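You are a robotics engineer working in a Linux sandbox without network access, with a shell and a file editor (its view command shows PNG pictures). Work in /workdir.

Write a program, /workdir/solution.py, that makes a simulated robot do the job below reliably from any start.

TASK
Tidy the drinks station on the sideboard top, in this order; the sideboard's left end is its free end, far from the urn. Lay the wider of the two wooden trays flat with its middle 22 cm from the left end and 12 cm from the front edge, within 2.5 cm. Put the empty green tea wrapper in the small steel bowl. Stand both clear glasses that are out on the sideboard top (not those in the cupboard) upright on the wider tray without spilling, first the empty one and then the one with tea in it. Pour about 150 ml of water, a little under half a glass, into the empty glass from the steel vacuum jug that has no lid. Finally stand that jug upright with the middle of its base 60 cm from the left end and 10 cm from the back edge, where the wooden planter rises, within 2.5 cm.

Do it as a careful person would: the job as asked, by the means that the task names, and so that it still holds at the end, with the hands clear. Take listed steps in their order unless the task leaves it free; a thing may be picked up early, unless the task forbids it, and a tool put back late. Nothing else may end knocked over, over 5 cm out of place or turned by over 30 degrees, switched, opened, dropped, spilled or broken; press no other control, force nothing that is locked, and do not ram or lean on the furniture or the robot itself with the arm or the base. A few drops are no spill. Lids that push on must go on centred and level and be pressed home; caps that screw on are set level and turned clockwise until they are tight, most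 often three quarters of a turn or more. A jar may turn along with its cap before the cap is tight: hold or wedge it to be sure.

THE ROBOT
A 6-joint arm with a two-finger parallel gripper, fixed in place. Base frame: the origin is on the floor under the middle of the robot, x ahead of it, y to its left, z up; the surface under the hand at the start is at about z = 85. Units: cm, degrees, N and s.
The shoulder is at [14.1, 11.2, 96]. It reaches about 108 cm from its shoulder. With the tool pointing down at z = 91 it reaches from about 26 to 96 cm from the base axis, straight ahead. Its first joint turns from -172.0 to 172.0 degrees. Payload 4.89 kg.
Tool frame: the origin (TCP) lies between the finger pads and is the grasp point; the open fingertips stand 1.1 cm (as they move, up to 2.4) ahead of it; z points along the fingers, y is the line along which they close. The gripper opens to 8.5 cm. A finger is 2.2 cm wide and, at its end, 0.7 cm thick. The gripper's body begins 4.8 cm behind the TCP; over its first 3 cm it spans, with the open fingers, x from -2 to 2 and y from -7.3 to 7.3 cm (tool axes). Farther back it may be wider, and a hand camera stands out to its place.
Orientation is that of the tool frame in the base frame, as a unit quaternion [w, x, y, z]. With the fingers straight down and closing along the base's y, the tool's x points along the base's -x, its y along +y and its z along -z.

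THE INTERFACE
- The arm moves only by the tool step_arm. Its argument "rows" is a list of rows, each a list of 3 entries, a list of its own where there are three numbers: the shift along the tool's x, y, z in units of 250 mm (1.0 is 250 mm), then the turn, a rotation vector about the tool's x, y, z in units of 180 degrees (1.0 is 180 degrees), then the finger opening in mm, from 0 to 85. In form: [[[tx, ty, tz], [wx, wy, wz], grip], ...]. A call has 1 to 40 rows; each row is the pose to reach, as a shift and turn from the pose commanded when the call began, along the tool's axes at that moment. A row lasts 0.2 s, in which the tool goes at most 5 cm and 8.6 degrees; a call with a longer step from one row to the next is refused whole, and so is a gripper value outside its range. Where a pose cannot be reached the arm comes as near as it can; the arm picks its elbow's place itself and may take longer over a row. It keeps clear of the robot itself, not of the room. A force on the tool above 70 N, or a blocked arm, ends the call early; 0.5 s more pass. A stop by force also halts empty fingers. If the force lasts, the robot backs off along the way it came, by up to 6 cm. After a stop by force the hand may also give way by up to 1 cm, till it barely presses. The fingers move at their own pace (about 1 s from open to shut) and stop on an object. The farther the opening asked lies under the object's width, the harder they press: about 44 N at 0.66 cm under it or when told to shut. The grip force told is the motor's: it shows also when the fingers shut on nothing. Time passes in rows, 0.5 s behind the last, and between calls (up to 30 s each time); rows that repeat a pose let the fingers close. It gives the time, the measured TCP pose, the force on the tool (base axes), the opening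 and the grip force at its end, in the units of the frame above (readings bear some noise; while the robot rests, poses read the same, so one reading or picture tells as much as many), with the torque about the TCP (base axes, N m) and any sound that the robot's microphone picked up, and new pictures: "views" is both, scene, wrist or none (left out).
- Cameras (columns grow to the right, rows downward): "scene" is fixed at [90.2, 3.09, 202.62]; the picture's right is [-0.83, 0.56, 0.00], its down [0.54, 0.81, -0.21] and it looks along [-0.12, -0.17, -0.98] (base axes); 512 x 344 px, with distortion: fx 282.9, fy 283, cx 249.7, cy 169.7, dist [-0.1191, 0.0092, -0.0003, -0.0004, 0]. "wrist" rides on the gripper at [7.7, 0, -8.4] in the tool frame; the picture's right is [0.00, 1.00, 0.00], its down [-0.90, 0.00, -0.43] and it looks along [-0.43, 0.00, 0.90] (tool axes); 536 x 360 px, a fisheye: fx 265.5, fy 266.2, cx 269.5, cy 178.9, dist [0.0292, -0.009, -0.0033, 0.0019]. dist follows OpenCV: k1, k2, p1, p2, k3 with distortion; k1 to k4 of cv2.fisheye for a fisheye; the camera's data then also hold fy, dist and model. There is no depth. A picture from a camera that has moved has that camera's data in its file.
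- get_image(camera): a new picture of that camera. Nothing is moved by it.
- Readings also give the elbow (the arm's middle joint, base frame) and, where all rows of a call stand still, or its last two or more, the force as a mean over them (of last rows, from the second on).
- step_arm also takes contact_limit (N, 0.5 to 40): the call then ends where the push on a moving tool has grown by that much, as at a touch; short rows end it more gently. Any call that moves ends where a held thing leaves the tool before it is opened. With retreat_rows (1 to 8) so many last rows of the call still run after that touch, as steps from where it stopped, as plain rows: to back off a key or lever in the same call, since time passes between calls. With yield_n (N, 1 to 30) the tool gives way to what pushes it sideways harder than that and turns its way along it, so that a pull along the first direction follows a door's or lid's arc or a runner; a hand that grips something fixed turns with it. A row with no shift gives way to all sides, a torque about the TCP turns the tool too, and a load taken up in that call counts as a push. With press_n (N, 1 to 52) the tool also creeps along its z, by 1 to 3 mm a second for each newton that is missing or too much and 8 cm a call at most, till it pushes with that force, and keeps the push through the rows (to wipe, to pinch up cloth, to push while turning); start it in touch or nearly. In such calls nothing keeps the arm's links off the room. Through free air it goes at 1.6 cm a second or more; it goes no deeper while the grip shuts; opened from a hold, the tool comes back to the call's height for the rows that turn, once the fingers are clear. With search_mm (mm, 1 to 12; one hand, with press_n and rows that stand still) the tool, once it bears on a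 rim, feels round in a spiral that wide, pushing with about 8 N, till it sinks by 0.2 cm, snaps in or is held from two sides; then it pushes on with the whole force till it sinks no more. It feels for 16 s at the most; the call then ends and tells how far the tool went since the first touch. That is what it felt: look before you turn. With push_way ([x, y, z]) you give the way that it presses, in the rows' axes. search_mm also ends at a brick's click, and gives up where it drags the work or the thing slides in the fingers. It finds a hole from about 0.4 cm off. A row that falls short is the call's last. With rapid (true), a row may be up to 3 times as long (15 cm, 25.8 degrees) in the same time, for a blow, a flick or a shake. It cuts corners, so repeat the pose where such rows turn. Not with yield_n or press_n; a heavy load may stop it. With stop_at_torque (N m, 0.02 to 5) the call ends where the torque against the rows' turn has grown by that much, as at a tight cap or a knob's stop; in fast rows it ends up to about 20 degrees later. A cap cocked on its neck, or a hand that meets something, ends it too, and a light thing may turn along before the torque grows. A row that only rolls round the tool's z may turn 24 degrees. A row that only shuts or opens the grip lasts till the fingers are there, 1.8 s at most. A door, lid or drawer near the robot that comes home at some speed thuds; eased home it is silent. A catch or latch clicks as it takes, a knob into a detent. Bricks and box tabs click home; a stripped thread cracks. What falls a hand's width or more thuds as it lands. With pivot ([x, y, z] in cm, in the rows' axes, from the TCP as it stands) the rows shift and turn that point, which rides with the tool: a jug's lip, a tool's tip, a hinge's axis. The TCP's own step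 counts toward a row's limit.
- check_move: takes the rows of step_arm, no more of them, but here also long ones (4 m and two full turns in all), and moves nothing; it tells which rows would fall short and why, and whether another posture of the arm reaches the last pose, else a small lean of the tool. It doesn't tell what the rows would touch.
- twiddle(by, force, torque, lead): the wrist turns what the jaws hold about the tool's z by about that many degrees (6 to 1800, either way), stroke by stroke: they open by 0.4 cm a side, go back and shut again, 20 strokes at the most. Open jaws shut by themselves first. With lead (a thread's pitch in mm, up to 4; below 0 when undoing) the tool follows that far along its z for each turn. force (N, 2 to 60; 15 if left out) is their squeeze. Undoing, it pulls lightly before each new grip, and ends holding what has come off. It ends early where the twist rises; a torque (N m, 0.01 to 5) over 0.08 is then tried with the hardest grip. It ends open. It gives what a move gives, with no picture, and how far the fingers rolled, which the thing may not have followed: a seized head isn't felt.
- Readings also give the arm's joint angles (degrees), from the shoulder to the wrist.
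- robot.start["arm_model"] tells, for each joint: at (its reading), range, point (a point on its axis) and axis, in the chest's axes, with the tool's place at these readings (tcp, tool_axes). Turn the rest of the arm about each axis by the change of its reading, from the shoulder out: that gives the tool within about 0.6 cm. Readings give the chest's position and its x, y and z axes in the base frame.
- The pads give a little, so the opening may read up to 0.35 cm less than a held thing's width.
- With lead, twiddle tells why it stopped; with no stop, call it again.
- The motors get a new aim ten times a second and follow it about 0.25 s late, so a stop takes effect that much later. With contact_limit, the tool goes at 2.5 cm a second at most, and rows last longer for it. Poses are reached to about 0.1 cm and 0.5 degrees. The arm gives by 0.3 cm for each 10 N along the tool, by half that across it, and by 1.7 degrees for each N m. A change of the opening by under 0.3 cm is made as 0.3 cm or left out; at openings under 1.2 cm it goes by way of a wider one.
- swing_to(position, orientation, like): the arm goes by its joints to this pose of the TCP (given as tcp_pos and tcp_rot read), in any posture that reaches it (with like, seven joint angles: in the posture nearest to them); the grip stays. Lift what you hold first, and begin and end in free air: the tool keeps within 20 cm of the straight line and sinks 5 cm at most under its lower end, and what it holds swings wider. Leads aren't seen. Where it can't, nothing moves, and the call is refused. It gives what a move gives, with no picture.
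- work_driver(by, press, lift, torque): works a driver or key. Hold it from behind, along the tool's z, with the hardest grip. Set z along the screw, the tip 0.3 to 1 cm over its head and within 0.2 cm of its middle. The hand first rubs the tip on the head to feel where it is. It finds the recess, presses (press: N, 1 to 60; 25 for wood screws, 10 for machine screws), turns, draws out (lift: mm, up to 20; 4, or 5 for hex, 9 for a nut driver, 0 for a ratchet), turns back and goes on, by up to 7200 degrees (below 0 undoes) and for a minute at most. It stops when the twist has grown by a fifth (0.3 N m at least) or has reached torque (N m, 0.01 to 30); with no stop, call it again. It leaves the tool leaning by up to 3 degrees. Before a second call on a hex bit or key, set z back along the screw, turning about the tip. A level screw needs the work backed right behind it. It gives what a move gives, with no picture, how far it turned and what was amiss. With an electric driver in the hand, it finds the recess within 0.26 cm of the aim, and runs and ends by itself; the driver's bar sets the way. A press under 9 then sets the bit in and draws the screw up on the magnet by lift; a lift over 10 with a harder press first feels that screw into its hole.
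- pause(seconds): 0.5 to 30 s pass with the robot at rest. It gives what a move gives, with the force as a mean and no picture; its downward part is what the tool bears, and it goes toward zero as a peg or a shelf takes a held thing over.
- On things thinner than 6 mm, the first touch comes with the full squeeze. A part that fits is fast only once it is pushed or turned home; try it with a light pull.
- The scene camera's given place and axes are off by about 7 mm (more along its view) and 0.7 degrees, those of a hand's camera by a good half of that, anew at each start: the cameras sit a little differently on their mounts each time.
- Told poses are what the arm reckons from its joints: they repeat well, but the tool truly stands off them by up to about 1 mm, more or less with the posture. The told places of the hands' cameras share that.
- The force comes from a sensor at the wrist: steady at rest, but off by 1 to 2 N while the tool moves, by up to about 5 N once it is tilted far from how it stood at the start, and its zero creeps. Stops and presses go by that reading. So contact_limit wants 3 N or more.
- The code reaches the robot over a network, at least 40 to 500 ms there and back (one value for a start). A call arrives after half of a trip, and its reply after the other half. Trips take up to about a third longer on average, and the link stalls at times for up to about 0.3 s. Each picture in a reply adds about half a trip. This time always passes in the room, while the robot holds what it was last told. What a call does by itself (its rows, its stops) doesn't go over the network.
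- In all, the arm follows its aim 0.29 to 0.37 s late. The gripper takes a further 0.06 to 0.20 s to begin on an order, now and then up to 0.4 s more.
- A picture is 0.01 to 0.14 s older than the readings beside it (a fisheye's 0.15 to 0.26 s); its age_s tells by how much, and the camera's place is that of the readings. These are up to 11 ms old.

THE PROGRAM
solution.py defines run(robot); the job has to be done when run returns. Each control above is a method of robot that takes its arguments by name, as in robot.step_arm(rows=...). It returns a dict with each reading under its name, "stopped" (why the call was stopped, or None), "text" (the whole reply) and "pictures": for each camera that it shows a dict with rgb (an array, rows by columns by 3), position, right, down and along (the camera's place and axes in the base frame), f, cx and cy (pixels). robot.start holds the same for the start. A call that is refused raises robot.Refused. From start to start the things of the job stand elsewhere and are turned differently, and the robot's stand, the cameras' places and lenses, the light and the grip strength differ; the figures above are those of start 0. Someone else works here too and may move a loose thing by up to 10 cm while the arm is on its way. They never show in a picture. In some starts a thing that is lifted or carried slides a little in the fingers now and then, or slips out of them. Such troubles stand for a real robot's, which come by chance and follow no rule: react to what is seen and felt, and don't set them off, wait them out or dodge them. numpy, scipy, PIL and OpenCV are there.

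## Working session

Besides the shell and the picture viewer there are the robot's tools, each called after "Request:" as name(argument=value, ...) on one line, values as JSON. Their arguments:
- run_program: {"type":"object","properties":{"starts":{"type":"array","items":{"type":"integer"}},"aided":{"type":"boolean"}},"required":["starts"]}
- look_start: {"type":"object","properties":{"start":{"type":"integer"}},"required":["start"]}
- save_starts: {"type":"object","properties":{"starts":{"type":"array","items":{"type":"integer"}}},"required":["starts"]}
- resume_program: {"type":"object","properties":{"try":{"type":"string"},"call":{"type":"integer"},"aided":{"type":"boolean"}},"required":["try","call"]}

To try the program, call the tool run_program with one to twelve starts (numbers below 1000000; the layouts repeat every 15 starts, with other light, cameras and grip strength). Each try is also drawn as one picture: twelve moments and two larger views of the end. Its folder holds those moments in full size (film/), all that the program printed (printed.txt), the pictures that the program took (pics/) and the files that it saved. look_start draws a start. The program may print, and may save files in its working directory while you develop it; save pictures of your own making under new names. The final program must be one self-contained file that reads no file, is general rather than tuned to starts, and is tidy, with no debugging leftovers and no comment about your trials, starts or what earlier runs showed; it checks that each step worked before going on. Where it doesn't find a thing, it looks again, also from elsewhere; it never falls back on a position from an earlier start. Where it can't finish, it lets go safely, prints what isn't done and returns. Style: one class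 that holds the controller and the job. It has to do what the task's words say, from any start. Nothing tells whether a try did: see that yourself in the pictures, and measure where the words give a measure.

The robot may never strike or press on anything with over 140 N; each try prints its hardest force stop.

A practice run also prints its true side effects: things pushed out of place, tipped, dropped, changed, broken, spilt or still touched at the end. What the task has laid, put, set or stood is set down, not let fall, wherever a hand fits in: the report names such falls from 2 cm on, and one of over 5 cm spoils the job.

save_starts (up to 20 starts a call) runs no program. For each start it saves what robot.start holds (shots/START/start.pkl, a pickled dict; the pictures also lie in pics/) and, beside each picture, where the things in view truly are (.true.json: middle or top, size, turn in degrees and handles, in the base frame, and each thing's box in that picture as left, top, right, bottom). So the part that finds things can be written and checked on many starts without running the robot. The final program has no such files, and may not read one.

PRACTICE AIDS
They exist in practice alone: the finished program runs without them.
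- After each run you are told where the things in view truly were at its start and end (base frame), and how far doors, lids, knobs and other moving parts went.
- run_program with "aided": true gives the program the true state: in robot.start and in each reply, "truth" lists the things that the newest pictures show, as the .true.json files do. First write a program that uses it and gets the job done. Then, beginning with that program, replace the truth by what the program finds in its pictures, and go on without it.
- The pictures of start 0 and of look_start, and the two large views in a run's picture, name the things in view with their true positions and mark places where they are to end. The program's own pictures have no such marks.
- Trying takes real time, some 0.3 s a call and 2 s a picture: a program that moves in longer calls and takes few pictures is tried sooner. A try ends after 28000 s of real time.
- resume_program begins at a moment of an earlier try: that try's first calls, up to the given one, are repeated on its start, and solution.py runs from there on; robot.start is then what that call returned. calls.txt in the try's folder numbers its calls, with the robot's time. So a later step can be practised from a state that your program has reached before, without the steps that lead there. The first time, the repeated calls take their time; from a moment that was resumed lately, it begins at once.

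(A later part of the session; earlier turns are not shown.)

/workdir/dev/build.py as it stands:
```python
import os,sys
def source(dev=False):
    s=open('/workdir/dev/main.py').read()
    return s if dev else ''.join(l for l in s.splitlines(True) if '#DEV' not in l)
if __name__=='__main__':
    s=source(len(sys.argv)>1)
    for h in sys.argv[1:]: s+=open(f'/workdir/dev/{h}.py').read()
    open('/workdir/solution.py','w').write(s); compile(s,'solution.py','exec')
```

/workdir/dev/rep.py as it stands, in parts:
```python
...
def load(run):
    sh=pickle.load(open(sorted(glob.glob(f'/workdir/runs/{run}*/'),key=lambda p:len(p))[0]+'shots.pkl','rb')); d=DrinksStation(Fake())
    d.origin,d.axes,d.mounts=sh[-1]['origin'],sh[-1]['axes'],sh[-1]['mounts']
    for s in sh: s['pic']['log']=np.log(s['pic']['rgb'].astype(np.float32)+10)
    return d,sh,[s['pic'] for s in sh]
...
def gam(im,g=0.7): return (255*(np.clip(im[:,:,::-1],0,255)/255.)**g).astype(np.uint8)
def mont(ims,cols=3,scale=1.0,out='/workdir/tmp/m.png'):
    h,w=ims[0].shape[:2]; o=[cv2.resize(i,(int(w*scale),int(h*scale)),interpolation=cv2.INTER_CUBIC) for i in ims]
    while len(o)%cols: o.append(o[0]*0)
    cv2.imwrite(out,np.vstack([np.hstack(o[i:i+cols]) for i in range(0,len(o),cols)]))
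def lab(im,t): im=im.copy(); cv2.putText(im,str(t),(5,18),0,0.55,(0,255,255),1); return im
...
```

Request:
run_program(starts=[50,46,28,15,30,39])

```text
start 50: the program ran to its end; ended at 358 s after 170 calls; force stops 0; side effects: none; picture: runs/028_start50/film.png
truly, at the start (base frame, cm): wide wooden tray middle [88.5, 8.8, 85.9], turned -163.0 degrees; sideboard top top [73.9, -57.5, 85.0], turned -90.0 degrees; empty tea wrapper middle [48.7, -45.3, 86.1], its own corners [[45.6, -44.0, 86.1], [46.4, -49.1, 86.0], [53.3, -47.4, 86.0], [51.6, -40.9, 86.2]], 100% lying open; steel bowl middle [54.3, -5.5, 87.6], turned 85.0 degrees; glass middle [82.4, -45.0, 89.3], turned -127.0 degrees; glass middle [80.0, -19.0, 89.3], turned -90.0 degrees; open vacuum jug middle [102.0, 32.7, 99.9], turned 167.0 degrees; jug row's left end top [103.0, -19.5, 85.0], turned -90.0 degrees
truly, at the end (base frame, cm): wide wooden tray middle [88.5, 8.8, 85.9], turned -163.0 degrees; sideboard top top [73.9, -57.5, 85.0], turned -90.0 degrees; empty tea wrapper middle [50.5, -40.4, 86.3], its own corners [[50.6, -40.5, 86.6], [50.3, -40.3, 86.7], [49.9, -40.3, 85.8], [50.5, -40.3, 86.6]], 12% lying open; steel bowl middle [54.3, -5.5, 87.6], turned 85.0 degrees; glass middle [82.4, -45.0, 89.3], turned -127.0 degrees; glass middle [80.0, -19.0, 89.3], turned -90.0 degrees; open vacuum jug middle [102.0, 32.7, 99.9], turned 167.0 degrees; jug row's left end top [103.0, -19.5, 85.0], turned -90.0 degrees; tea jug lid middle [104.2, -34.3, 115.0], turned to -0.0 degrees (shut 0.0, open 78.0); water jug lid middle [104.2, -50.2, 115.0], turned to -0.0 degrees (shut 0.0, open 78.0); vacuum tea jug middle [102.4, -32.9, 100.3], turned 143.0 degrees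; vacuum water jug middle [102.6, -48.6, 100.3], turned 134.0 degrees; narrow wooden tray middle [46.5, -46.5, 85.9], turned -81.0 degrees; sugar bowl lid middle [69.5, -81.5, 92.6], turned -90.0 degrees
truly, parts that move: far left sideboard drawer slides from 0 (shut) to 320 (open) mm: 0 at the start, 0 to 0 on the way, 0 at the end; middle left sideboard drawer slides from 0 (shut) to 320 (open) mm: 0 at the start, 0 to 0 on the way, 0 at the end; tea jug lid turns from 0 (shut) to 78 (open) degrees: -0 at the start, -0 to -0 on the way, -0 at the end; water jug lid turns from 0 (shut) to 78 (open) degrees: -0 at the start, -0 to -0 on the way, -0 at the end

start 46: the program ran to its end; ended at 336 s after 170 calls; force stops 0; side effects: none; picture: runs/028_start46/film.png
truly, at the start (base frame, cm): wide wooden tray middle [89.7, 4.6, 85.9], turned -163.0 degrees; sideboard top top [68.9, -62.5, 85.0], turned -90.0 degrees; empty tea wrapper middle [43.7, -50.3, 86.1], its own corners [[40.7, -49.0, 86.1], [41.4, -54.1, 86.0], [48.3, -52.4, 86.0], [46.6, -45.9, 86.2]], 100% lying open; steel bowl middle [57.9, -16.9, 87.6], turned -12.0 degrees; glass middle [77.6, -42.3, 89.3], turned -82.0 degrees; glass middle [75.0, -24.0, 89.3], turned -90.0 degrees; open vacuum jug middle [97.0, 27.7, 99.9], turned 167.0 degrees; jug row's left end top [98.0, -24.5, 85.0], turned -90.0 degrees; torn wrapper scrap middle [57.9, -16.9, 85.5], its own corners [[57.5, -18.1, 85.6], [59.5, -17.3, 85.4], [58.3, -16.6, 85.5], [56.6, -15.6, 85.5]], 100% lying open; narrow wooden tray middle [44.0, -50.0, 85.9], turned -90.0 degrees
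truly, at the end (base frame, cm): wide wooden tray middle [89.7, 4.6, 85.9], turned -163.0 degrees; sideboard top top [68.9, -62.5, 85.0], turned -90.0 degrees; empty tea wrapper middle [44.7, -47.3, 86.3], its own corners [[44.5, -47.5, 86.0], [44.2, -48.6, 87.0], [45.8, -48.5, 86.0], [43.8, -46.4, 85.8]], 13% lying open; steel bowl middle [57.9, -16.9, 87.6], turned -12.0 degrees; glass middle [77.6, -42.3, 89.3], turned -82.0 degrees; glass middle [75.0, -24.0, 89.3], turned -90.0 degrees; open vacuum jug middle [97.0, 27.7, 99.9], turned 167.0 degrees; jug row's left end top [98.0, -24.5, 85.0], turned -90.0 degrees; tea jug lid middle [99.2, -39.3, 115.0], turned to -0.0 degrees (shut 0.0, open 78.0); water jug lid middle [99.2, -55.2, 115.0], turned to -0.0 degrees (shut 0.0, open 78.0); vacuum tea jug middle [97.4, -37.9, 100.3], turned 143.0 degrees; vacuum water jug middle [97.6, -53.6, 100.3], turned 134.0 degrees; narrow wooden tray middle [44.0, -50.0, 85.9], turned -90.0 degrees; torn wrapper scrap middle [57.9, -16.9, 85.5], its own corners [[57.5, -18.1, 85.6], [59.5, -17.3, 85.4], [58.3, -16.6, 85.5], [56.6, -15.6, 85.5]], 100% lying open; sugar bowl lid middle [64.5, -86.5, 92.6], turned -90.0 degrees
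truly, parts that move: far left sideboard drawer slides from 0 (shut) to 320 (open) mm: 0 at the start, 0 to 0 on the way, 0 at the end; middle left sideboard drawer slides from 0 (shut) to 320 (open) mm: 0 at the start, 0 to 0 on the way, 0 at the end; tea jug lid turns from 0 (shut) to 78 (open) degrees: -0 at the start, -0 to -0 on the way, -0 at the end; water jug lid turns from 0 (shut) to 78 (open) degrees: -0 at the start, -0 to -0 on the way, -0 at the end

start 28: the program ran to its end; ended at 323 s after 169 calls; force stops 0; side effects: none; picture: runs/028_start28/film.png
truly, at the start (base frame, cm): wide wooden tray middle [90.4, 4.2, 85.9], turned -163.0 degrees; sideboard top top [68.9, -62.5, 85.0], turned -90.0 degrees; empty tea wrapper middle [43.7, -50.3, 86.1], its own corners [[40.7, -49.0, 86.1], [41.4, -54.1, 86.0], [48.3, -52.4, 86.0], [46.6, -45.9, 86.2]], 100% lying open; steel bowl middle [53.7, -25.6, 87.6], turned 57.0 degrees; glass middle [84.8, -42.4, 89.3], turned -90.0 degrees; glass middle [79.5, -27.6, 89.3], turned -99.0 degrees; open vacuum jug middle [97.0, 27.7, 99.9], turned 167.0 degrees; jug row's left end top [98.0, -24.5, 85.0], turned -90.0 degrees
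truly, at the end (base frame, cm): wide wooden tray middle [90.4, 4.2, 85.9], turned -163.0 degrees; sideboard top top [68.9, -62.5, 85.0], turned -90.0 degrees; empty tea wrapper middle [45.8, -47.4, 86.6], its own corners [[46.0, -47.7, 86.9], [47.3, -47.2, 87.0], [45.7, -47.2, 86.7], [45.1, -47.2, 86.3]], 11% lying open; steel bowl middle [53.7, -25.6, 87.6], turned 57.0 degrees; glass middle [84.8, -42.4, 89.3], turned -90.0 degrees; glass middle [79.5, -27.6, 89.3], turned -99.0 degrees; open vacuum jug middle [97.0, 27.7, 99.9], turned 167.0 degrees; jug row's left end top [98.0, -24.5, 85.0], turned -90.0 degrees; tea jug lid middle [99.2, -39.3, 115.0], turned to -0.0 degrees (shut 0.0, open 78.0); water jug lid middle [99.2, -55.2, 115.0], turned to -0.0 degrees (shut 0.0, open 78.0); vacuum tea jug middle [97.4, -37.9, 100.3], turned 143.0 degrees; vacuum water jug middle [97.6, -53.6, 100.3], turned 134.0 degrees; narrow wooden tray middle [44.0, -50.0, 85.9], turned -90.0 degrees; torn wrapper scrap middle [53.6, -25.6, 85.5], its own corners [[54.7, -26.4, 85.6], [54.7, -24.3, 85.4], [53.6, -25.1, 85.5], [52.0, -26.4, 85.5]], 100% lying open; sugar bowl lid middle [64.5, -86.5, 92.6], turned -90.0 degrees
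truly, parts that move: far left sideboard drawer slides from 0 (shut) to 320 (open) mm: 0 at the start, 0 to 0 on the way, 0 at the end; middle left sideboard drawer slides from 0 (shut) to 320 (open) mm: 0 at the start, 0 to 0 on the way, 0 at the end; tea jug lid turns from 0 (shut) to 78 (open) degrees: -0 at the start, -0 to -0 on the way, -0 at the end; water jug lid turns from 0 (shut) to 78 (open) degrees: -0 at the start, -0 to -0 on the way, -0 at the end

start 15: the program ran to its end; ended at 385 s after 169 calls; force stops 0; side effects: none; picture: runs/028_start15/film.png
truly, at the start (base frame, cm): wide wooden tray middle [90.0, -1.3, 85.9], turned -163.0 degrees; sideboard top top [73.9, -67.5, 85.0], turned -90.0 degrees; empty tea wrapper middle [48.7, -55.3, 86.1], its own corners [[45.6, -54.0, 86.1], [46.4, -59.1, 86.0], [53.3, -57.4, 86.0], [51.6, -50.9, 86.2]], 100% lying open; steel bowl middle [51.5, -22.2, 87.6], turned -49.0 degrees; glass middle [82.0, -49.1, 89.3], turned 9.0 degrees; glass middle [76.0, -26.2, 89.3], turned -41.0 degrees; open vacuum jug middle [102.0, 22.7, 99.9], turned 167.0 degrees; jug row's left end top [103.0, -29.5, 85.0], turned -90.0 degrees
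truly, at the end (base frame, cm): wide wooden tray middle [90.0, -1.3, 85.9], turned -163.0 degrees; sideboard top top [73.9, -67.5, 85.0], turned -90.0 degrees; empty tea wrapper middle [50.0, -52.5, 86.2], its own corners [[50.1, -52.5, 86.1], [48.9, -51.7, 85.8], [50.6, -53.3, 87.1], [50.6, -52.5, 85.8]], 12% lying open; steel bowl middle [51.5, -22.2, 87.6], turned -49.0 degrees; glass middle [82.0, -49.1, 89.3], turned 9.0 degrees; glass middle [76.0, -26.2, 89.3], turned -41.0 degrees; open vacuum jug middle [102.0, 22.7, 99.9], turned 167.0 degrees; jug row's left end top [103.0, -29.5, 85.0], turned -90.0 degrees; tea jug lid middle [104.2, -44.3, 115.0], turned to -0.0 degrees (shut 0.0, open 78.0); water jug lid middle [104.2, -60.2, 115.0], turned to -0.0 degrees (shut 0.0, open 78.0); vacuum tea jug middle [102.4, -42.9, 100.3], turned 143.0 degrees; vacuum water jug middle [102.6, -58.6, 100.3], turned 134.0 degrees; narrow wooden tray middle [48.7, -55.2, 85.9], turned -88.0 degrees; sugar bowl lid middle [69.5, -91.5, 92.6], turned -90.0 degrees
truly, parts that move: far left sideboard drawer slides from 0 (shut) to 320 (open) mm: 0 at the start, 0 to 0 on the way, 0 at the end; middle left sideboard drawer slides from 0 (shut) to 320 (open) mm: 0 at the start, 0 to 0 on the way, 0 at the end; tea jug lid turns from 0 (shut) to 78 (open) degrees: -0 at the start, -0 to -0 on the way, -0 at the end; water jug lid turns from 0 (shut) to 78 (open) degrees: -0 at the start, -0 to -0 on the way, -0 at the end

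start 30: the program ran to its end; ended at 398 s after 171 calls; force stops 0; side effects: none; picture: runs/028_start30/film.png
truly, at the start (base frame, cm): wide wooden tray middle [90.0, -1.3, 85.9], turned -163.0 degrees; sideboard top top [73.9, -67.5, 85.0], turned -90.0 degrees; empty tea wrapper middle [48.7, -55.3, 86.1], its own corners [[45.6, -54.0, 86.1], [46.4, -59.1, 86.0], [53.3, -57.4, 86.0], [51.6, -50.9, 86.2]], 100% lying open; steel bowl middle [51.5, -22.2, 87.6], turned -49.0 degrees; glass middle [82.0, -49.1, 89.3], turned 9.0 degrees; glass middle [76.0, -26.2, 89.3], turned -41.0 degrees; open vacuum jug middle [102.0, 22.7, 99.9], turned 167.0 degrees; jug row's left end top [103.0, -29.5, 85.0], turned -90.0 degrees; torn wrapper scrap middle [51.5, -22.1, 85.5], its own corners [[50.5, -23.0, 85.6], [52.5, -23.5, 85.4], [52.0, -22.2, 85.5], [51.2, -20.4, 85.5]], 100% lying open
truly, at the end (base frame, cm): wide wooden tray middle [90.0, -1.3, 85.9], turned -163.0 degrees; sideboard top top [73.9, -67.5, 85.0], turned -90.0 degrees; empty tea wrapper middle [48.5, -61.8, 86.5], its own corners [[49.0, -61.3, 87.0], [47.4, -62.3, 86.5], [49.1, -62.3, 86.3], [49.0, -62.2, 86.2]], 12% lying open; steel bowl middle [51.5, -22.2, 87.6], turned -49.0 degrees; glass middle [82.0, -49.1, 89.3], turned 9.0 degrees; glass middle [76.0, -26.2, 89.3], turned -41.0 degrees; open vacuum jug middle [102.0, 22.7, 99.9], turned 167.0 degrees; jug row's left end top [103.0, -29.5, 85.0], turned -90.0 degrees; tea jug lid middle [104.2, -44.3, 115.0], turned to -0.0 degrees (shut 0.0, open 78.0); water jug lid middle [104.2, -60.2, 115.0], turned to -0.0 degrees (shut 0.0, open 78.0); vacuum tea jug middle [102.4, -42.9, 100.3], turned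 143.0 degrees; vacuum water jug middle [102.6, -58.6, 100.3], turned 134.0 degrees; narrow wooden tray middle [49.3, -55.9, 85.9], turned -90.0 degrees; torn wrapper scrap middle [51.5, -22.1, 85.5], its own corners [[50.5, -23.0, 85.6], [52.5, -23.5, 85.4], [52.0, -22.2, 85.5], [51.2, -20.4, 85.5]], 100% lying open; sugar bowl lid middle [69.5, -91.5, 92.6], turned -90.0 degrees
truly, parts that move: far left sideboard drawer slides from 0 (shut) to 320 (open) mm: 0 at the start, 0 to 0 on the way, 0 at the end; middle left sideboard drawer slides from 0 (shut) to 320 (open) mm: 0 at the start, 0 to 0 on the way, 0 at the end; tea jug lid turns from 0 (shut) to 78 (open) degrees: -0 at the start, -0 to -0 on the way, -0 at the end; water jug lid turns from 0 (shut) to 78 (open) degrees: -0 at the start, -0 to -0 on the way, -0 at the end

start 39: the program ran to its end; ended at 358 s after 168 calls; force stops 0; side effects: none; picture: runs/028_start39/film.png
truly, at the start (base frame, cm): wide wooden tray middle [89.7, 4.6, 85.9], turned -163.0 degrees; sideboard top top [68.9, -62.5, 85.0], turned -90.0 degrees; empty tea wrapper middle [43.7, -50.3, 86.1], its own corners [[40.6, -49.0, 86.1], [41.4, -54.1, 86.0], [48.3, -52.4, 86.0], [46.6, -45.9, 86.2]], 100% lying open; steel bowl middle [44.2, -11.8, 87.6], turned -21.0 degrees; glass middle [79.4, -40.8, 89.3], turned 9.0 degrees; glass middle [75.0, -24.0, 89.3], turned -90.0 degrees; open vacuum jug middle [97.0, 27.7, 99.9], turned 167.0 degrees; jug row's left end top [98.0, -24.5, 85.0], turned -90.0 degrees; torn wrapper scrap middle [44.2, -11.8, 85.5], its own corners [[43.7, -12.9, 85.6], [45.7, -12.5, 85.4], [44.7, -11.6, 85.5], [43.1, -10.3, 85.5]], 100% lying open
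truly, at the end (base frame, cm): wide wooden tray middle [89.7, 4.6, 85.9], turned -163.0 degrees; sideboard top top [68.9, -62.5, 85.0], turned -90.0 degrees; empty tea wrapper middle [42.8, -43.3, 86.4], its own corners [[42.9, -43.7, 87.0], [43.6, -43.3, 87.1], [44.1, -42.7, 85.9], [41.8, -43.4, 86.1]], 11% lying open; steel bowl middle [44.2, -11.8, 87.6], turned -21.0 degrees; glass middle [79.4, -40.8, 89.3], turned 9.0 degrees; glass middle [75.0, -24.0, 89.3], turned -90.0 degrees; open vacuum jug middle [97.0, 27.7, 99.9], turned 167.0 degrees; jug row's left end top [98.0, -24.5, 85.0], turned -90.0 degrees; tea jug lid middle [99.2, -39.3, 115.0], turned to -0.0 degrees (shut 0.0, open 78.0); water jug lid middle [99.2, -55.2, 115.0], turned to -0.0 degrees (shut 0.0, open 78.0); vacuum tea jug middle [97.4, -37.9, 100.3], turned 143.0 degrees; vacuum water jug middle [97.6, -53.6, 100.3], turned 134.0 degrees; narrow wooden tray middle [43.6, -51.3, 85.9], turned -90.0 degrees; sugar bowl lid middle [64.5, -86.5, 92.6], turned -90.0 degrees
truly, parts that move: far left sideboard drawer slides from 0 (shut) to 320 (open) mm: 0 at the start, 0 to 0 on the way, 0 at the end; middle left sideboard drawer slides from 0 (shut) to 320 (open) mm: 0 at the start, 0 to 0 on the way, 0 at the end; tea jug lid turns from 0 (shut) to 78 (open) degrees: -0 at the start, -0 to -0 on the way, -0 at the end; water jug lid turns from 0 (shut) to 78 (open) degrees: -0 at the start, -0 to -0 on the way, -0 at the end
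```

```bash
cd /workdir; for d in runs/028*/; do echo $d; grep -E "TRIAL|Error" $d/log.txt | cut -c8-; done; python - <<'E'
exec(open('/workdir/dev/rep.py').read().split("if __name__=='__main__':\n    d,")[0])
import re
ims=[]
for f in sorted(glob.glob('/workdir/runs/028*/log.txt')):
    run=f.split('/')[-2]; d,sh,P=load(run)
    for n,i in re.findall(r'held \((\d+), (\d+)\)',open(f).read()):
        ims.append(lab(gam(P[int(i)]['rgb'])[170:350,180:360],n))
mont(ims,8,1)
E
```

```text
runs/028_start15/
TRIAL 0 4.0 h 45 0.29 0.2 held (408, 14)
TRIAL 1 5.5 h -56 0.51 1.0 held (429, 22)
TRIAL 2 4.0 h -81 0.32 0.6 held (375, 30)
TRIAL 3 5.5 h -90 0.64 0.1 held (0, 38)
runs/028_start28/
TRIAL 0 4.0 h -85 0.4 0.0 held (580, 14)
TRIAL 1 5.5 h -90 0.47 0.1 held (254, 22)
TRIAL 2 4.0 h -63 0.47 0.1 held (0, 30)
TRIAL 3 5.5 h 76 0.58 0.7 held (233, 38)
runs/028_start30/
TRIAL 0 5.5 h -73 0.53 0.0 held (0, 13)
TRIAL 1 4.0 h 69 0.33 0.5 held (1329, 22)
TRIAL 2 5.5 h -63 0.49 0.0 held (0, 30)
TRIAL 3 4.0 h -45 0.49 0.3 held (0, 38)
runs/028_start39/
TRIAL 0 5.5 h -90 0.53 0.3 held (811, 14)
TRIAL 1 4.0 h -84 0.32 0.2 held (391, 22)
TRIAL 2 5.5 h -55 0.45 1.1 held (391, 30)
TRIAL 3 4.0 h 79 0.24 2.9 held (114, 38)
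runs/028_start46/
TRIAL 0 5.5 h -81 0.44 1.7 held (661, 14)
TRIAL 1 4.0 h -90 0.47 0.1 held (92, 22)
TRIAL 2 5.5 h -90 0.61 0.0 held (86, 30)
TRIAL 3 4.0 h 50 0.36 0.1 held (427, 38)
runs/028_start50/
TRIAL 0 4.0 h -67 0.44 1.6 held (852, 14)
TRIAL 1 5.5 h 80 0.6 0.2 held (2, 22)
TRIAL 2 4.0 h -11 0.24 8.6 held (34, 30)
TRIAL 3 5.5 h -76 0.92 19.6 held (457, 39)
```

View /workdir/tmp/m.png

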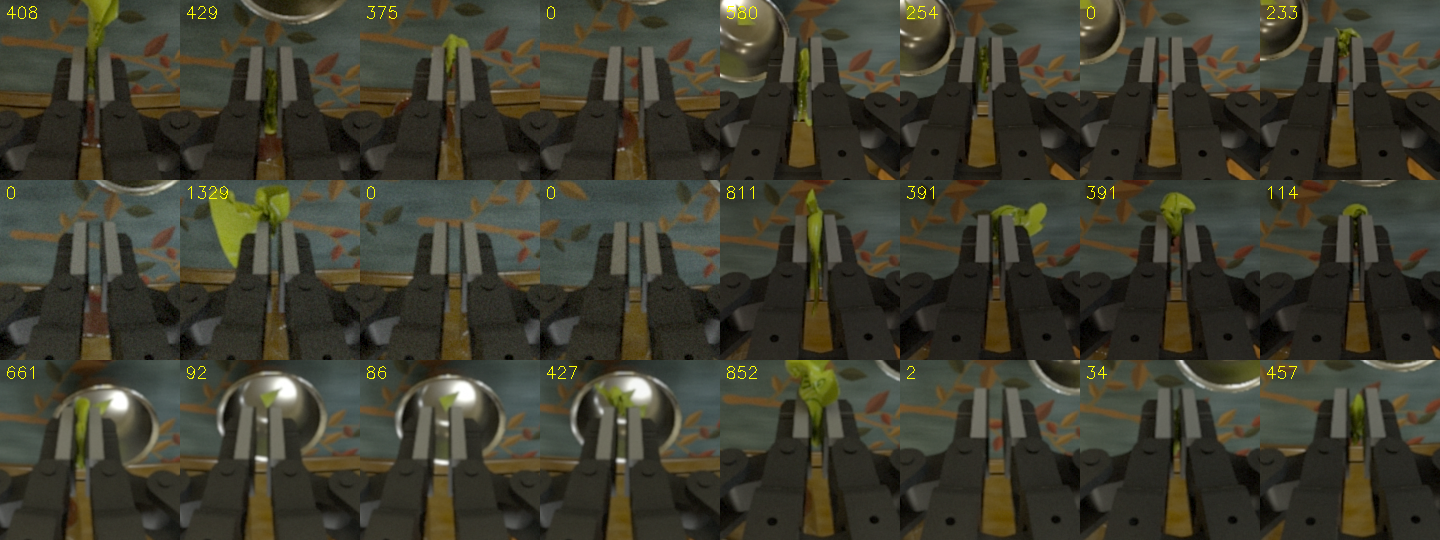

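```bash
cd /workdir && wc dev/main.py && sed -n 1,420p dev/main.py
```

```text
 1174  7526 61983 dev/main.py
"""Tidies the drinks station: tray, tea wrapper, two glasses, a pour and the jug.

Lengths are in cm, angles in degrees, forces in N. Everything is planned in the sideboard's frame:
its origin is the front left corner of the top, x runs to the back, y to the left, z up.
"""
import cv2
import numpy as np
from scipy import ndimage, optimize, sparse
from scipy.sparse import csgraph
from scipy.spatial.transform import Rotation, Slerp

X, Y, Z = np.eye(3)
OUT_OF_REACH = 'the pose is out of reach'
TOP_HEIGHT = 85.0
END_OVERHANG = 0.4  # how far the frame's rounded edge shows past the top's left end
WHOLE_TOP = (3, 68, -112, -2)  # the part of the top that is searched: x from, to, y from, to

TRAY_GOAL = np.array([12.0, -22.0, 0.0])
JUG_FROM_LEFT, JUG_FROM_BACK = 60.0, 10.0
POUR_ML, POUR_SLACK = 150.0, 25.0
PINCH = 3.5  # mm between the pads: it holds the folded wrapper, which a full squeeze would press out

# The shapes of the things.
TRAY_LENGTH, WIDE_TRAY, NARROW_TRAY, TRAY_HEIGHT, TRAY_FLOOR = 30.0, 18.8, 14.0, 1.75, 0.75
BOWL_RIM, BOWL_HEIGHT = 4.9, 5.2
GLASS_RIM, GLASS_HEIGHT, GLASS_WALL_LEAN = 4.53, 8.6, 7.0
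GLASS_LEVELS, GLASS_RADII, GLASS_ML = (1.15, 4.0, 8.6), (3.65, 4.08, 4.4), (0.0, 132.0, 378.0)  # its inside
# The jug, from the middle of its base, with x toward the spout: a steel body under a black collar.
JUG_LEVELS = np.array([0.0, 2.0, 5.0, 12.0, 16.0, 20.0, 23.7, 27.0, 29.8])
JUG_RADII = np.array([6.5, 6.8, 6.9, 6.7, 6.35, 5.85, 5.3, 4.9, 4.85])
JUG_COLLAR, JUG_HEIGHT = 23.7, 29.8
JUG_LIP = np.array([6.0, 0.0, 29.6])
JUG_HANDLE = np.array([[-x, 0, z] for x, z in (
    (9.7, 13.7), (9.92, 14.4), (10.1, 15.1), (10.3, 16), (10.47, 17), (10.6, 18), (10.73, 20), (10.73, 22),
    (10.5, 24), (10.15, 25.1), (9.6, 26), (8.8, 26.8), (7.8, 27.2))])
JUG_GRASP = JUG_HANDLE[5]
POUR_HEADING = -95.0
JUG_STOP = np.array([33.0, -11.0, 0.0])  # where the jug is upright before and after the pour
JUG_REST = np.array([59.0, -14.0, 0.0])  # where it waits while the water in the glass is looked at
WRIST_SENSOR = 0.14  # metres behind the TCP
ML_PER_NEWTON, ML_PER_NEWTON_METRE = 102.0, 1000.0

# Rounds of places (x, y, z, heading, lean) from which the hand camera covers the top.
LOOKOUTS = (
    ((14, -30, 30, 0, 0), (14, -72, 30, 0, 0), (39, -35, 28, 0, 8), (37, -60, 25, 0, 10), (37, -82, 25, -20, 10)),
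    ((10, -50, 26, 15, 0), (22, -88, 26, -20, 5), (26, -20, 28, 25, 5), (30, -72, 22, -10, 15),
     (44, -50, 24, -20, 15), (40, -92, 24, -30, 20)),
    ((20, -40, 36, -25, -5), (20, -65, 22, 10, 0), (30, -95, 22, -35, 20), (44, -72, 22, 5, 20),
     (44, -25, 24, 20, 10)),
)
# The same, with the camera, for a look into the jugs from above.
JUG_LOOKOUTS = ((14, -35, 32, 0, 0, 'scene'), (14, -70, 32, 0, 0, 'scene'), (36, -18, 50, 0, 15, 'wrist'),
                (36, -52, 50, 0, 15, 'wrist'), (14, -25, 32, 0, 0, 'scene'))


def turn(axis, degrees):
    return Rotation.from_rotvec(np.asarray(axis) * degrees, degrees=True).as_matrix()


def toward(heading):
    return turn(Z, heading) @ X


def bearing(way):
    return np.degrees(np.arctan2(way[1], way[0]))


def hand(heading=0.0, lean=0.0):
    """The tool's axes with the fingers leaning from straight down toward a heading."""
    return turn(Z, heading) @ turn(Y, 180 - lean)


def fingertip(opening):
    """How far the fingertips stand ahead of the TCP at an opening in mm."""
    return 0.9 * np.sqrt(32.6 - (opening / 20 - 0.49) ** 2) - 2.77


def around(point, reach):
    """The box on the top within reach of a point."""
    x, y = np.clip(point[:2], [0, -120], [75, 0])
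    return max(x - reach, -3), x + reach, y - reach, min(y + reach, 3)


def apart(a, b):
    return np.linalg.norm((np.asarray(a) - b)[..., :2], axis=-1)


def grid(box, height, scale):
    """The points of a box on a level plane, `scale` of them per cm."""
    x, y = np.meshgrid(np.arange(box[0], box[1], 1 / scale), np.arange(box[2], box[3], 1 / scale), indexing='ij')
    return np.stack([x, y, np.full(x.shape, height)], -1)


def circle(count):
    angles = np.linspace(0, 2 * np.pi, count, endpoint=False)
    return np.column_stack([np.cos(angles), np.sin(angles), np.zeros(count)])


def tray_outline(width, heading):
    """Points on a tray's rim, from its middle, and the outward directions there."""
    half = np.array([TRAY_LENGTH / 2, width / 2, 1.0])
    points = circle(120) / np.cbrt((np.abs(circle(120) / half) ** 3).sum(1))[:, None]
    outward = points * np.abs(points) / half ** 3
    outward /= np.linalg.norm(outward, axis=1, keepdims=True)
    return points @ turn(Z, heading).T, outward @ turn(Z, heading).T


def jug_radius(level):
    return np.interp(level, JUG_LEVELS, JUG_RADII)


def jug_outline(eye):
    """The jug's contours as seen from a point in its frame: points, outward directions, and which are black."""
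    levels = np.arange(1.0, 29.5)
    radii = jug_radius(levels)
    flare = np.gradient(radii)
    grazing = (radii + flare * (eye[2] - levels)) / np.hypot(*eye[:2])
    parts = []
    for side in (-1, 1):
        angles = np.radians(bearing(eye)) + side * np.arccos(np.clip(grazing, -1, 1))
        radial = np.column_stack([np.cos(angles), np.sin(angles), 0 * angles])
        points = radial * radii[:, None] + np.outer(levels, Z)
        keep = np.abs(grazing) < 0.9
        parts.append((points[keep], (radial - np.outer(flare, Z))[keep], levels[keep] > JUG_COLLAR))

    radial = circle(36)
    for level, end in ((0.0, -1), (JUG_COLLAR, -1), (JUG_HEIGHT, 1)):
        points = radial * jug_radius(level) + level * Z
        rays = (eye - points) / np.linalg.norm(eye - points, axis=1, keepdims=True)
        facing = (rays * (radial + 0.1 * Z)).sum(1)
        keep = facing > 0.1 if level == JUG_COLLAR else (facing > 0) != (end * rays[:, 2] > 0)
        if level == JUG_HEIGHT:
            keep &= radial[:, 0] < 0.8
        outward = np.cross(np.cross(Z, radial), rays)
        outward *= np.sign((outward * (end * Z + radial * (level != JUG_COLLAR))).sum(1))[:, None]
        parts.append((points[keep], outward[keep], np.full(keep.sum(), level > 0)))

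    across = np.cross(np.gradient(JUG_HANDLE, axis=0), JUG_HANDLE - eye)
    across /= np.linalg.norm(across, axis=1, keepdims=True)
    half = np.linalg.norm(across * [0.66, 1.2, 0.66], axis=1, keepdims=True)
    parts += [(JUG_HANDLE + side * across * half, side * across, np.ones(len(half), bool)) for side in (-1, 1)]
    points, outward, black = (np.concatenate(column) for column in zip(*parts))
    return points, outward / np.linalg.norm(outward, axis=1, keepdims=True), black


class DrinksStation:
    def __init__(self, robot):
        self.robot = robot
        self.state = robot.start
        self.grip = 85.0
        self.origin, self.axes = TOP_HEIGHT * Z, np.eye(3)  # the sideboard's frame in the base frame
        self.mounts = {'wrist': np.zeros(6), 'scene': np.zeros(6)}  # corrections of the cameras' poses
        self.places = {}  # where each thing was last seen
        self.headings = {}
        self.holding = None
        self.tray_laden = False
        self.jug_in_hand = None  # the jug's base and axes in the tool's frame
        self.jug_weight = 0.0
        self.unloaded = 0.0  # the upward force that is read with nothing in the hand
        self.random = np.random.default_rng(0)

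    def run(self):
        steps = [
            ('finding the sideboard', self.find_sideboard),
            ('laying the wide tray', self.lay_tray),
            ('putting the wrapper in the bowl', self.put_wrapper_away),
            ('standing the empty glass on the tray', lambda: self.stand_glass('empty glass')),
            ('standing the tea glass on the tray', lambda: self.stand_glass('tea glass')),
            ('pouring the water', self.pour_water),
            ('standing the jug in its place', self.stand_jug),
            ('the last check', self.check_station),
        ]
        for done, (_, step) in enumerate(steps):
            try:
                step()
            except (RuntimeError, self.robot.Refused) as trouble:
                print(f'Stopped: {trouble}. Not done:', '; '.join(name for name, _ in steps[done:]))
                break
        else:
            print('The drinks station is tidy.')
        try:
            self.let_go()
        except (RuntimeError, self.robot.Refused) as trouble:
            print(f'The hand may not be clear: {trouble}.')

    # ---------------------------------------------------------------- moving

    @property
    def pos(self):
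        return self.axes.T @ (np.array(self.state['tcp_pos']) - self.origin)

    @property
    def ori(self):
        return self.axes.T @ Rotation.from_quat(np.roll(self.state['tcp_rot'], -1)).as_matrix()

    def send(self, poses, grips=None, **options):
        """Runs one row for each pose and tells why the call was stopped, if it was."""
        pos, ori = self.pos, self.ori
        grips = [self.grip] * len(poses) if grips is None else grips
        rows = [[(ori.T @ (p - pos) / 25).tolist(),
                 (Rotation.from_matrix(ori.T @ r).as_rotvec() / np.pi).tolist(), float(grip)]
                for (p, r), grip in zip(poses, grips)]
        if 'press_n' in options:
            options['push_way'] = (-ori[2]).tolist()  # straight down
        self.state = self.robot.step_arm(rows=rows, views='none', **options)
        self.grip = grips[-1]
        return self.state['stopped']

    def follow(self, poses, step=4.5, spin=8.0, **options):
        """Goes through the poses with soft starts and stops; tells why it ended early, if it did."""
        poses = [(self.pos, self.ori)] + list(poses)
        points = np.array([p for p, _ in poses])
        turns = Rotation.from_matrix(np.array([r for _, r in poses]))
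        rows = np.maximum(np.linalg.norm(np.diff(points, axis=0), axis=1) / step,
                          np.degrees((turns[:-1].inv() * turns[1:]).magnitude()) / spin)
        knots = np.r_[0, np.cumsum(rows + 1e-6)]
        ends = np.linspace(0, knots[-1], int(knots[-1] // 25) + 2)
        for begin, end in zip(ends, ends[1:]):
            share = np.linspace(0, 1, int(1.5 * (end - begin)) + 2)[1:]
            at = np.minimum(begin + (end - begin) * share ** 2 * (3 - 2 * share), knots[-1])
            path = np.column_stack([np.interp(at, knots, column) for column in points.T])
            stopped = self.send(list(zip(path, Slerp(knots, turns)(at).as_matrix())), **options)
            if stopped:
                return stopped
            if 'press_n' not in options and np.linalg.norm(self.pos - path[-1]) > 2:
                return OUT_OF_REACH
        return None

    def move(self, pos, ori=None, roughly=False, **options):
        """A move through free air that has to arrive or, roughly, to come as near as the arm reaches.
        A wrapper that jerks in the fingers does not end it."""
        pose = np.array(pos, float), self.ori if ori is None else ori
        for _ in range(3):
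            stopped = self.follow([pose], **options)
            if not stopped or roughly and stopped == OUT_OF_REACH:
                return
            if 'left the tool' not in stopped and self.holding != 'wrapper':
                break
        raise RuntimeError(f'the hand did not get through ({stopped})')

    def feel(self, pos, limit=4.0, step=0.4):
        """Goes slowly toward a point and tells whether the hand met something on the way."""
        count = min(40, int(np.linalg.norm(pos - self.pos) / step) + 1)
        poses = [(p, self.ori) for p in np.linspace(self.pos, pos, count + 1)[1:]]
        return bool(self.send(poses, contact_limit=limit))

    def fingers(self, opening):
        """Opens or shuts the fingers and gives the width at which they came to rest."""
        for _ in range(2):
            if not self.send([(self.pos, self.ori)] * 3, [opening] * 3):
                break
        return self.state['grip_width']

    def rise(self, height):
        if self.pos[2] < height:
            self.move([*self.pos[:2], height], roughly=True)

    def lean_to(self, point):
        """A heading and a lean of the fingers with which the arm reaches a point on the top well."""
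        way = point + self.axes.T @ self.origin
        return np.clip(bearing(way), -30, 10), np.clip(1.3 * (np.hypot(*way[:2]) - 82), 0, 30)

    def route(self, start, goal, radius, ignore=()):
        """A low way across the top for a round thing: round the others if it can, else over them."""
        cells = grid((0, 72, -115, 1), 0.0, 1)
        depth, along = cells[..., 0], cells[..., 1]
        # Tall things stand along the back on the right, and the top has edges to fall from.
        cost = 1 + sum(np.maximum(0, over) ** 2 for over in (9 - depth, along + 9, np.minimum(depth - 51, -50 - along)))
        height = np.full(depth.shape, 1.3)
        for name, place in self.places.items():
            if name in ignore or name == 'wrapper':
                continue
            if name in self.headings and 'tray' in name:
                outline = place + tray_outline(WIDE_TRAY if name == 'wide tray' else NARROW_TRAY, self.headings[name])[0]
                free = np.ones(depth.shape, np.uint8)
                cv2.fillPoly(free, [np.rint(outline[:, 1::-1] - cells[0, 0, 1::-1]).astype(np.int32)], 0)
                gap, top = ndimage.distance_transform_edt(free) - radius, TRAY_HEIGHT
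            else:
                size, top = {'bowl': (5.0, BOWL_HEIGHT), 'jug': (12.0, 30.0)}.get(name, (4.7, GLASS_HEIGHT))
                gap = apart(cells, place) - size - radius
            cost = cost + 0.05 * top ** 2 * np.clip(4 - gap, 0, 4) ** 2
            height = np.where(gap < 0.8, np.maximum(height, min(top, GLASS_HEIGHT) + 1.3), height)

        index = np.arange(depth.size).reshape(depth.shape)
        links = [(index[:-1], index[1:], 1.0), (index[:, :-1], index[:, 1:], 1.0),
                 (index[:-1, :-1], index[1:, 1:], 1.41), (index[:-1, 1:], index[1:, :-1], 1.41)]
        graph = sum(sparse.coo_matrix((length * (cost.flat[a] + cost.flat[b]).ravel(), (a.ravel(), b.ravel())),
                                      shape=(depth.size,) * 2) for a, b, length in links)
        first, last = (apart(cells, point).argmin() for point in (start, goal))
        onward = csgraph.dijkstra(graph, directed=False, indices=last, return_predecessors=True)[1]
        way = [first]
        while way[-1] != last:
            way.append(onward[way[-1]])
        path = np.vstack([[start] * 6, cells.reshape(-1, 3)[way], [goal] * 6])
        path = ndimage.uniform_filter1d(path, 7, axis=0, mode='nearest')
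        lifts = ndimage.maximum_filter1d(np.pad(height.flat[way], 6, mode='edge'), 9)
        path[:, 2] = ndimage.uniform_filter1d(lifts, 7, mode='nearest')
        return path

    # ---------------------------------------------------------------- seeing

    def picture(self, camera='wrist'):
        picture = dict(self.robot.get_image(camera=camera)['pictures'][camera], camera=camera, grip=self.grip)
        picture['log'] = np.log(np.asarray(picture['rgb'], np.float32) + 10)
        return picture

    def look(self, x, y, z, heading, lean, camera='wrist'):
        self.move([x, y, z], hand(heading, lean), roughly=True)
        return self.picture(camera)

    def eye(self, picture, mount=None):
        """The place and the axes (right, down, along) of the camera that took a picture."""
        mount = self.mounts[picture['camera']] if mount is None else mount
        axes = self.axes.T @ np.column_stack([picture['right'], picture['down'], picture['along']])
        place = self.axes.T @ (np.array(picture['position']) - self.origin)
        return place + axes @ mount[:3], axes @ turn(mount[3:], 1)

    def pixels(self, picture, points):
        """Where points appear in a picture, and whether they are in view and clear of the fingers."""
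        place, axes = self.eye(picture)
        x, y, z = np.moveaxis((points - place) @ axes, -1, 0)
        k = picture['dist']
        if picture['model'] == 'fisheye':
            off = np.hypot(x, y) + 1e-9
            angle = np.arctan2(off, z)
            scale = angle * np.polyval([k[3], k[2], k[1], k[0], 1], angle ** 2) / off
            x, y, seen = x * scale, y * scale, angle < 1.06
        else:
            x, y = x / z, y / z
            r2 = x * x + y * y
            scale, seen = np.polyval([k[4], k[1], k[0], 1], r2), (z > 0) & (r2 < 2)
            x, y = (x * scale + 2 * k[2] * x * y + k[3] * (r2 + 2 * x * x),
                    y * scale + 2 * k[3] * x * y + k[2] * (r2 + 2 * y * y))
        u, v = picture['f'] * x + picture['cx'], picture['fy'] * y + picture['cy']
        rows, columns = picture['log'].shape[:2]
        seen &= (u > 2) & (u < columns - 3) & (v > 2) & (v < rows - 3)
        if picture['camera'] == 'wrist':
            beside = np.abs(x) - 0.07 - 0.0042 * picture['grip']
            seen &= y < np.select([beside < -0.16, beside < 0.14], [0.48, 0.08], 0.27)
        return np.stack([u, v], -1).astype(np.float32), seen

    def from_above(self, picture, box, height, scale):
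        """A picture's log colours on a level plane, with `scale` cells per cm; also what is seen, and the cells."""
        cells = grid(box, height, scale)
        uv, seen = self.pixels(picture, cells)
        return cv2.remap(picture['log'], uv, None, cv2.INTER_LINEAR, borderMode=cv2.BORDER_REPLICATE), seen, cells

    def colours(self, pictures, points):
        """The log colours of the points that the pictures show."""
        found = []
        for picture in pictures:
            uv, seen = self.pixels(picture, points)
            found.append(cv2.remap(picture['log'], uv[None], None, cv2.INTER_LINEAR)[0][seen])
        return np.vstack(found)

    def calibrate(self, pictures, box):
        """Corrects both cameras' poses so that the pattern on the top coincides in all pictures."""
        scale, half = 4, 13
        views = []
        for picture in pictures:
            image, seen, cells = self.from_above(picture, box, 0.0, scale)
            pattern = image @ np.float32([1.3, 0.2, -1])
            views.append((ndimage.gaussian_filter(pattern, 1.2) - ndimage.gaussian_filter(pattern, 6), seen))
        matches = []
        for i, j in zip(*np.triu_indices(len(pictures), 1)):
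            slack = 20 if pictures[j]['camera'] == 'scene' else 10
            wide = half + slack
            mask = ndimage.minimum_filter(views[i][1] & views[j][1], 2 * half + 9).astype(np.uint8)
            mask[:wide] = mask[-wide:] = mask[:, :wide] = mask[:, -wide:] = 0
            corners = cv2.goodFeaturesToTrack(views[i][0], 40, 0.04, 9, mask=mask, blockSize=9)
            here, there = [], []
            for c, r in [] if corners is None else corners[:, 0].astype(int):
                fit = cv2.matchTemplate(views[j][0][r - wide:r + wide + 1, c - wide:c + wide + 1],
                                        views[i][0][r - half:r + half + 1, c - half:c + half + 1], cv2.TM_CCOEFF_NORMED)
                if fit.max() > 0.75:
                    here.append(cells[r, c])
                    there.append(cells[r, c] + np.r_[self.summit(fit) - slack, 0] / scale)
            if here:
                matches.append([(pictures[n], (np.array(points) - self.eye(pictures[n])[0]) @ self.eye(pictures[n])[1])
                                for n, points in ((i, here), (j, there))])
        if sum(len(pair[0][1]) for pair in matches) < 30:
            return False

        def on_top(picture, rays, mounts):
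            place, axes = self.eye(picture, mounts[:6] if picture['camera'] == 'wrist' else mounts[6:])
            rays = rays @ axes.T
            return place[:2] - rays[:, :2] * place[2] / rays[:, 2:]

        def misfit(mounts):
            gaps = [(on_top(*a, mounts) - on_top(*b, mounts)).ravel() / 0.08 for a, b in matches]
            return np.concatenate(gaps + [mounts / np.repeat([0.5, 1.0], 6)])

        mounts = np.zeros(12)
        for loss in ('soft_l1', 'cauchy'):
            mounts = optimize.least_squares(misfit, mounts, loss=loss).x
        self.mounts = {'wrist': mounts[:6], 'scene': mounts[6:]}
        return np.median(np.abs(misfit(mounts))) < 1.5

    @staticmethod
    def summit(values):
        """The row and column of a map's highest point, to a fraction of a cell."""
        r, c = np.unravel_index(values.argmax(), values.shape)
        padded = np.pad(values, 1, mode='reflect')
        lines = padded[r:r + 3, c + 1], padded[r + 1, c:c + 3]
        return np.array([r, c]) + [0.5 * (a - b) / (a + b - 2 * top - 1e-9) for a, top, b in lines]

    @staticmethod
    def along_outline(fields, offsets, weights):
        """For every cell, the mean of the weighted fields on an outline (in cells) laid around it."""
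        size = int(np.abs(offsets).max()) + 2
        r, c = (np.rint(offsets[:, :2]).astype(int) + size).T
        total = 0
        for field, weight in zip(fields, weights):
            kernel = np.zeros((2 * size + 1,) * 2, np.float32)
            np.add.at(kernel, (r, c), weight / len(offsets))
            total = total + cv2.filter2D(np.float32(field), -1, kernel, borderType=cv2.BORDER_CONSTANT)
        return total

    def profile(self, pictures, box, axis, blend):
        """A blend of the colours across a box on the top, as the median along the other axis."""
```

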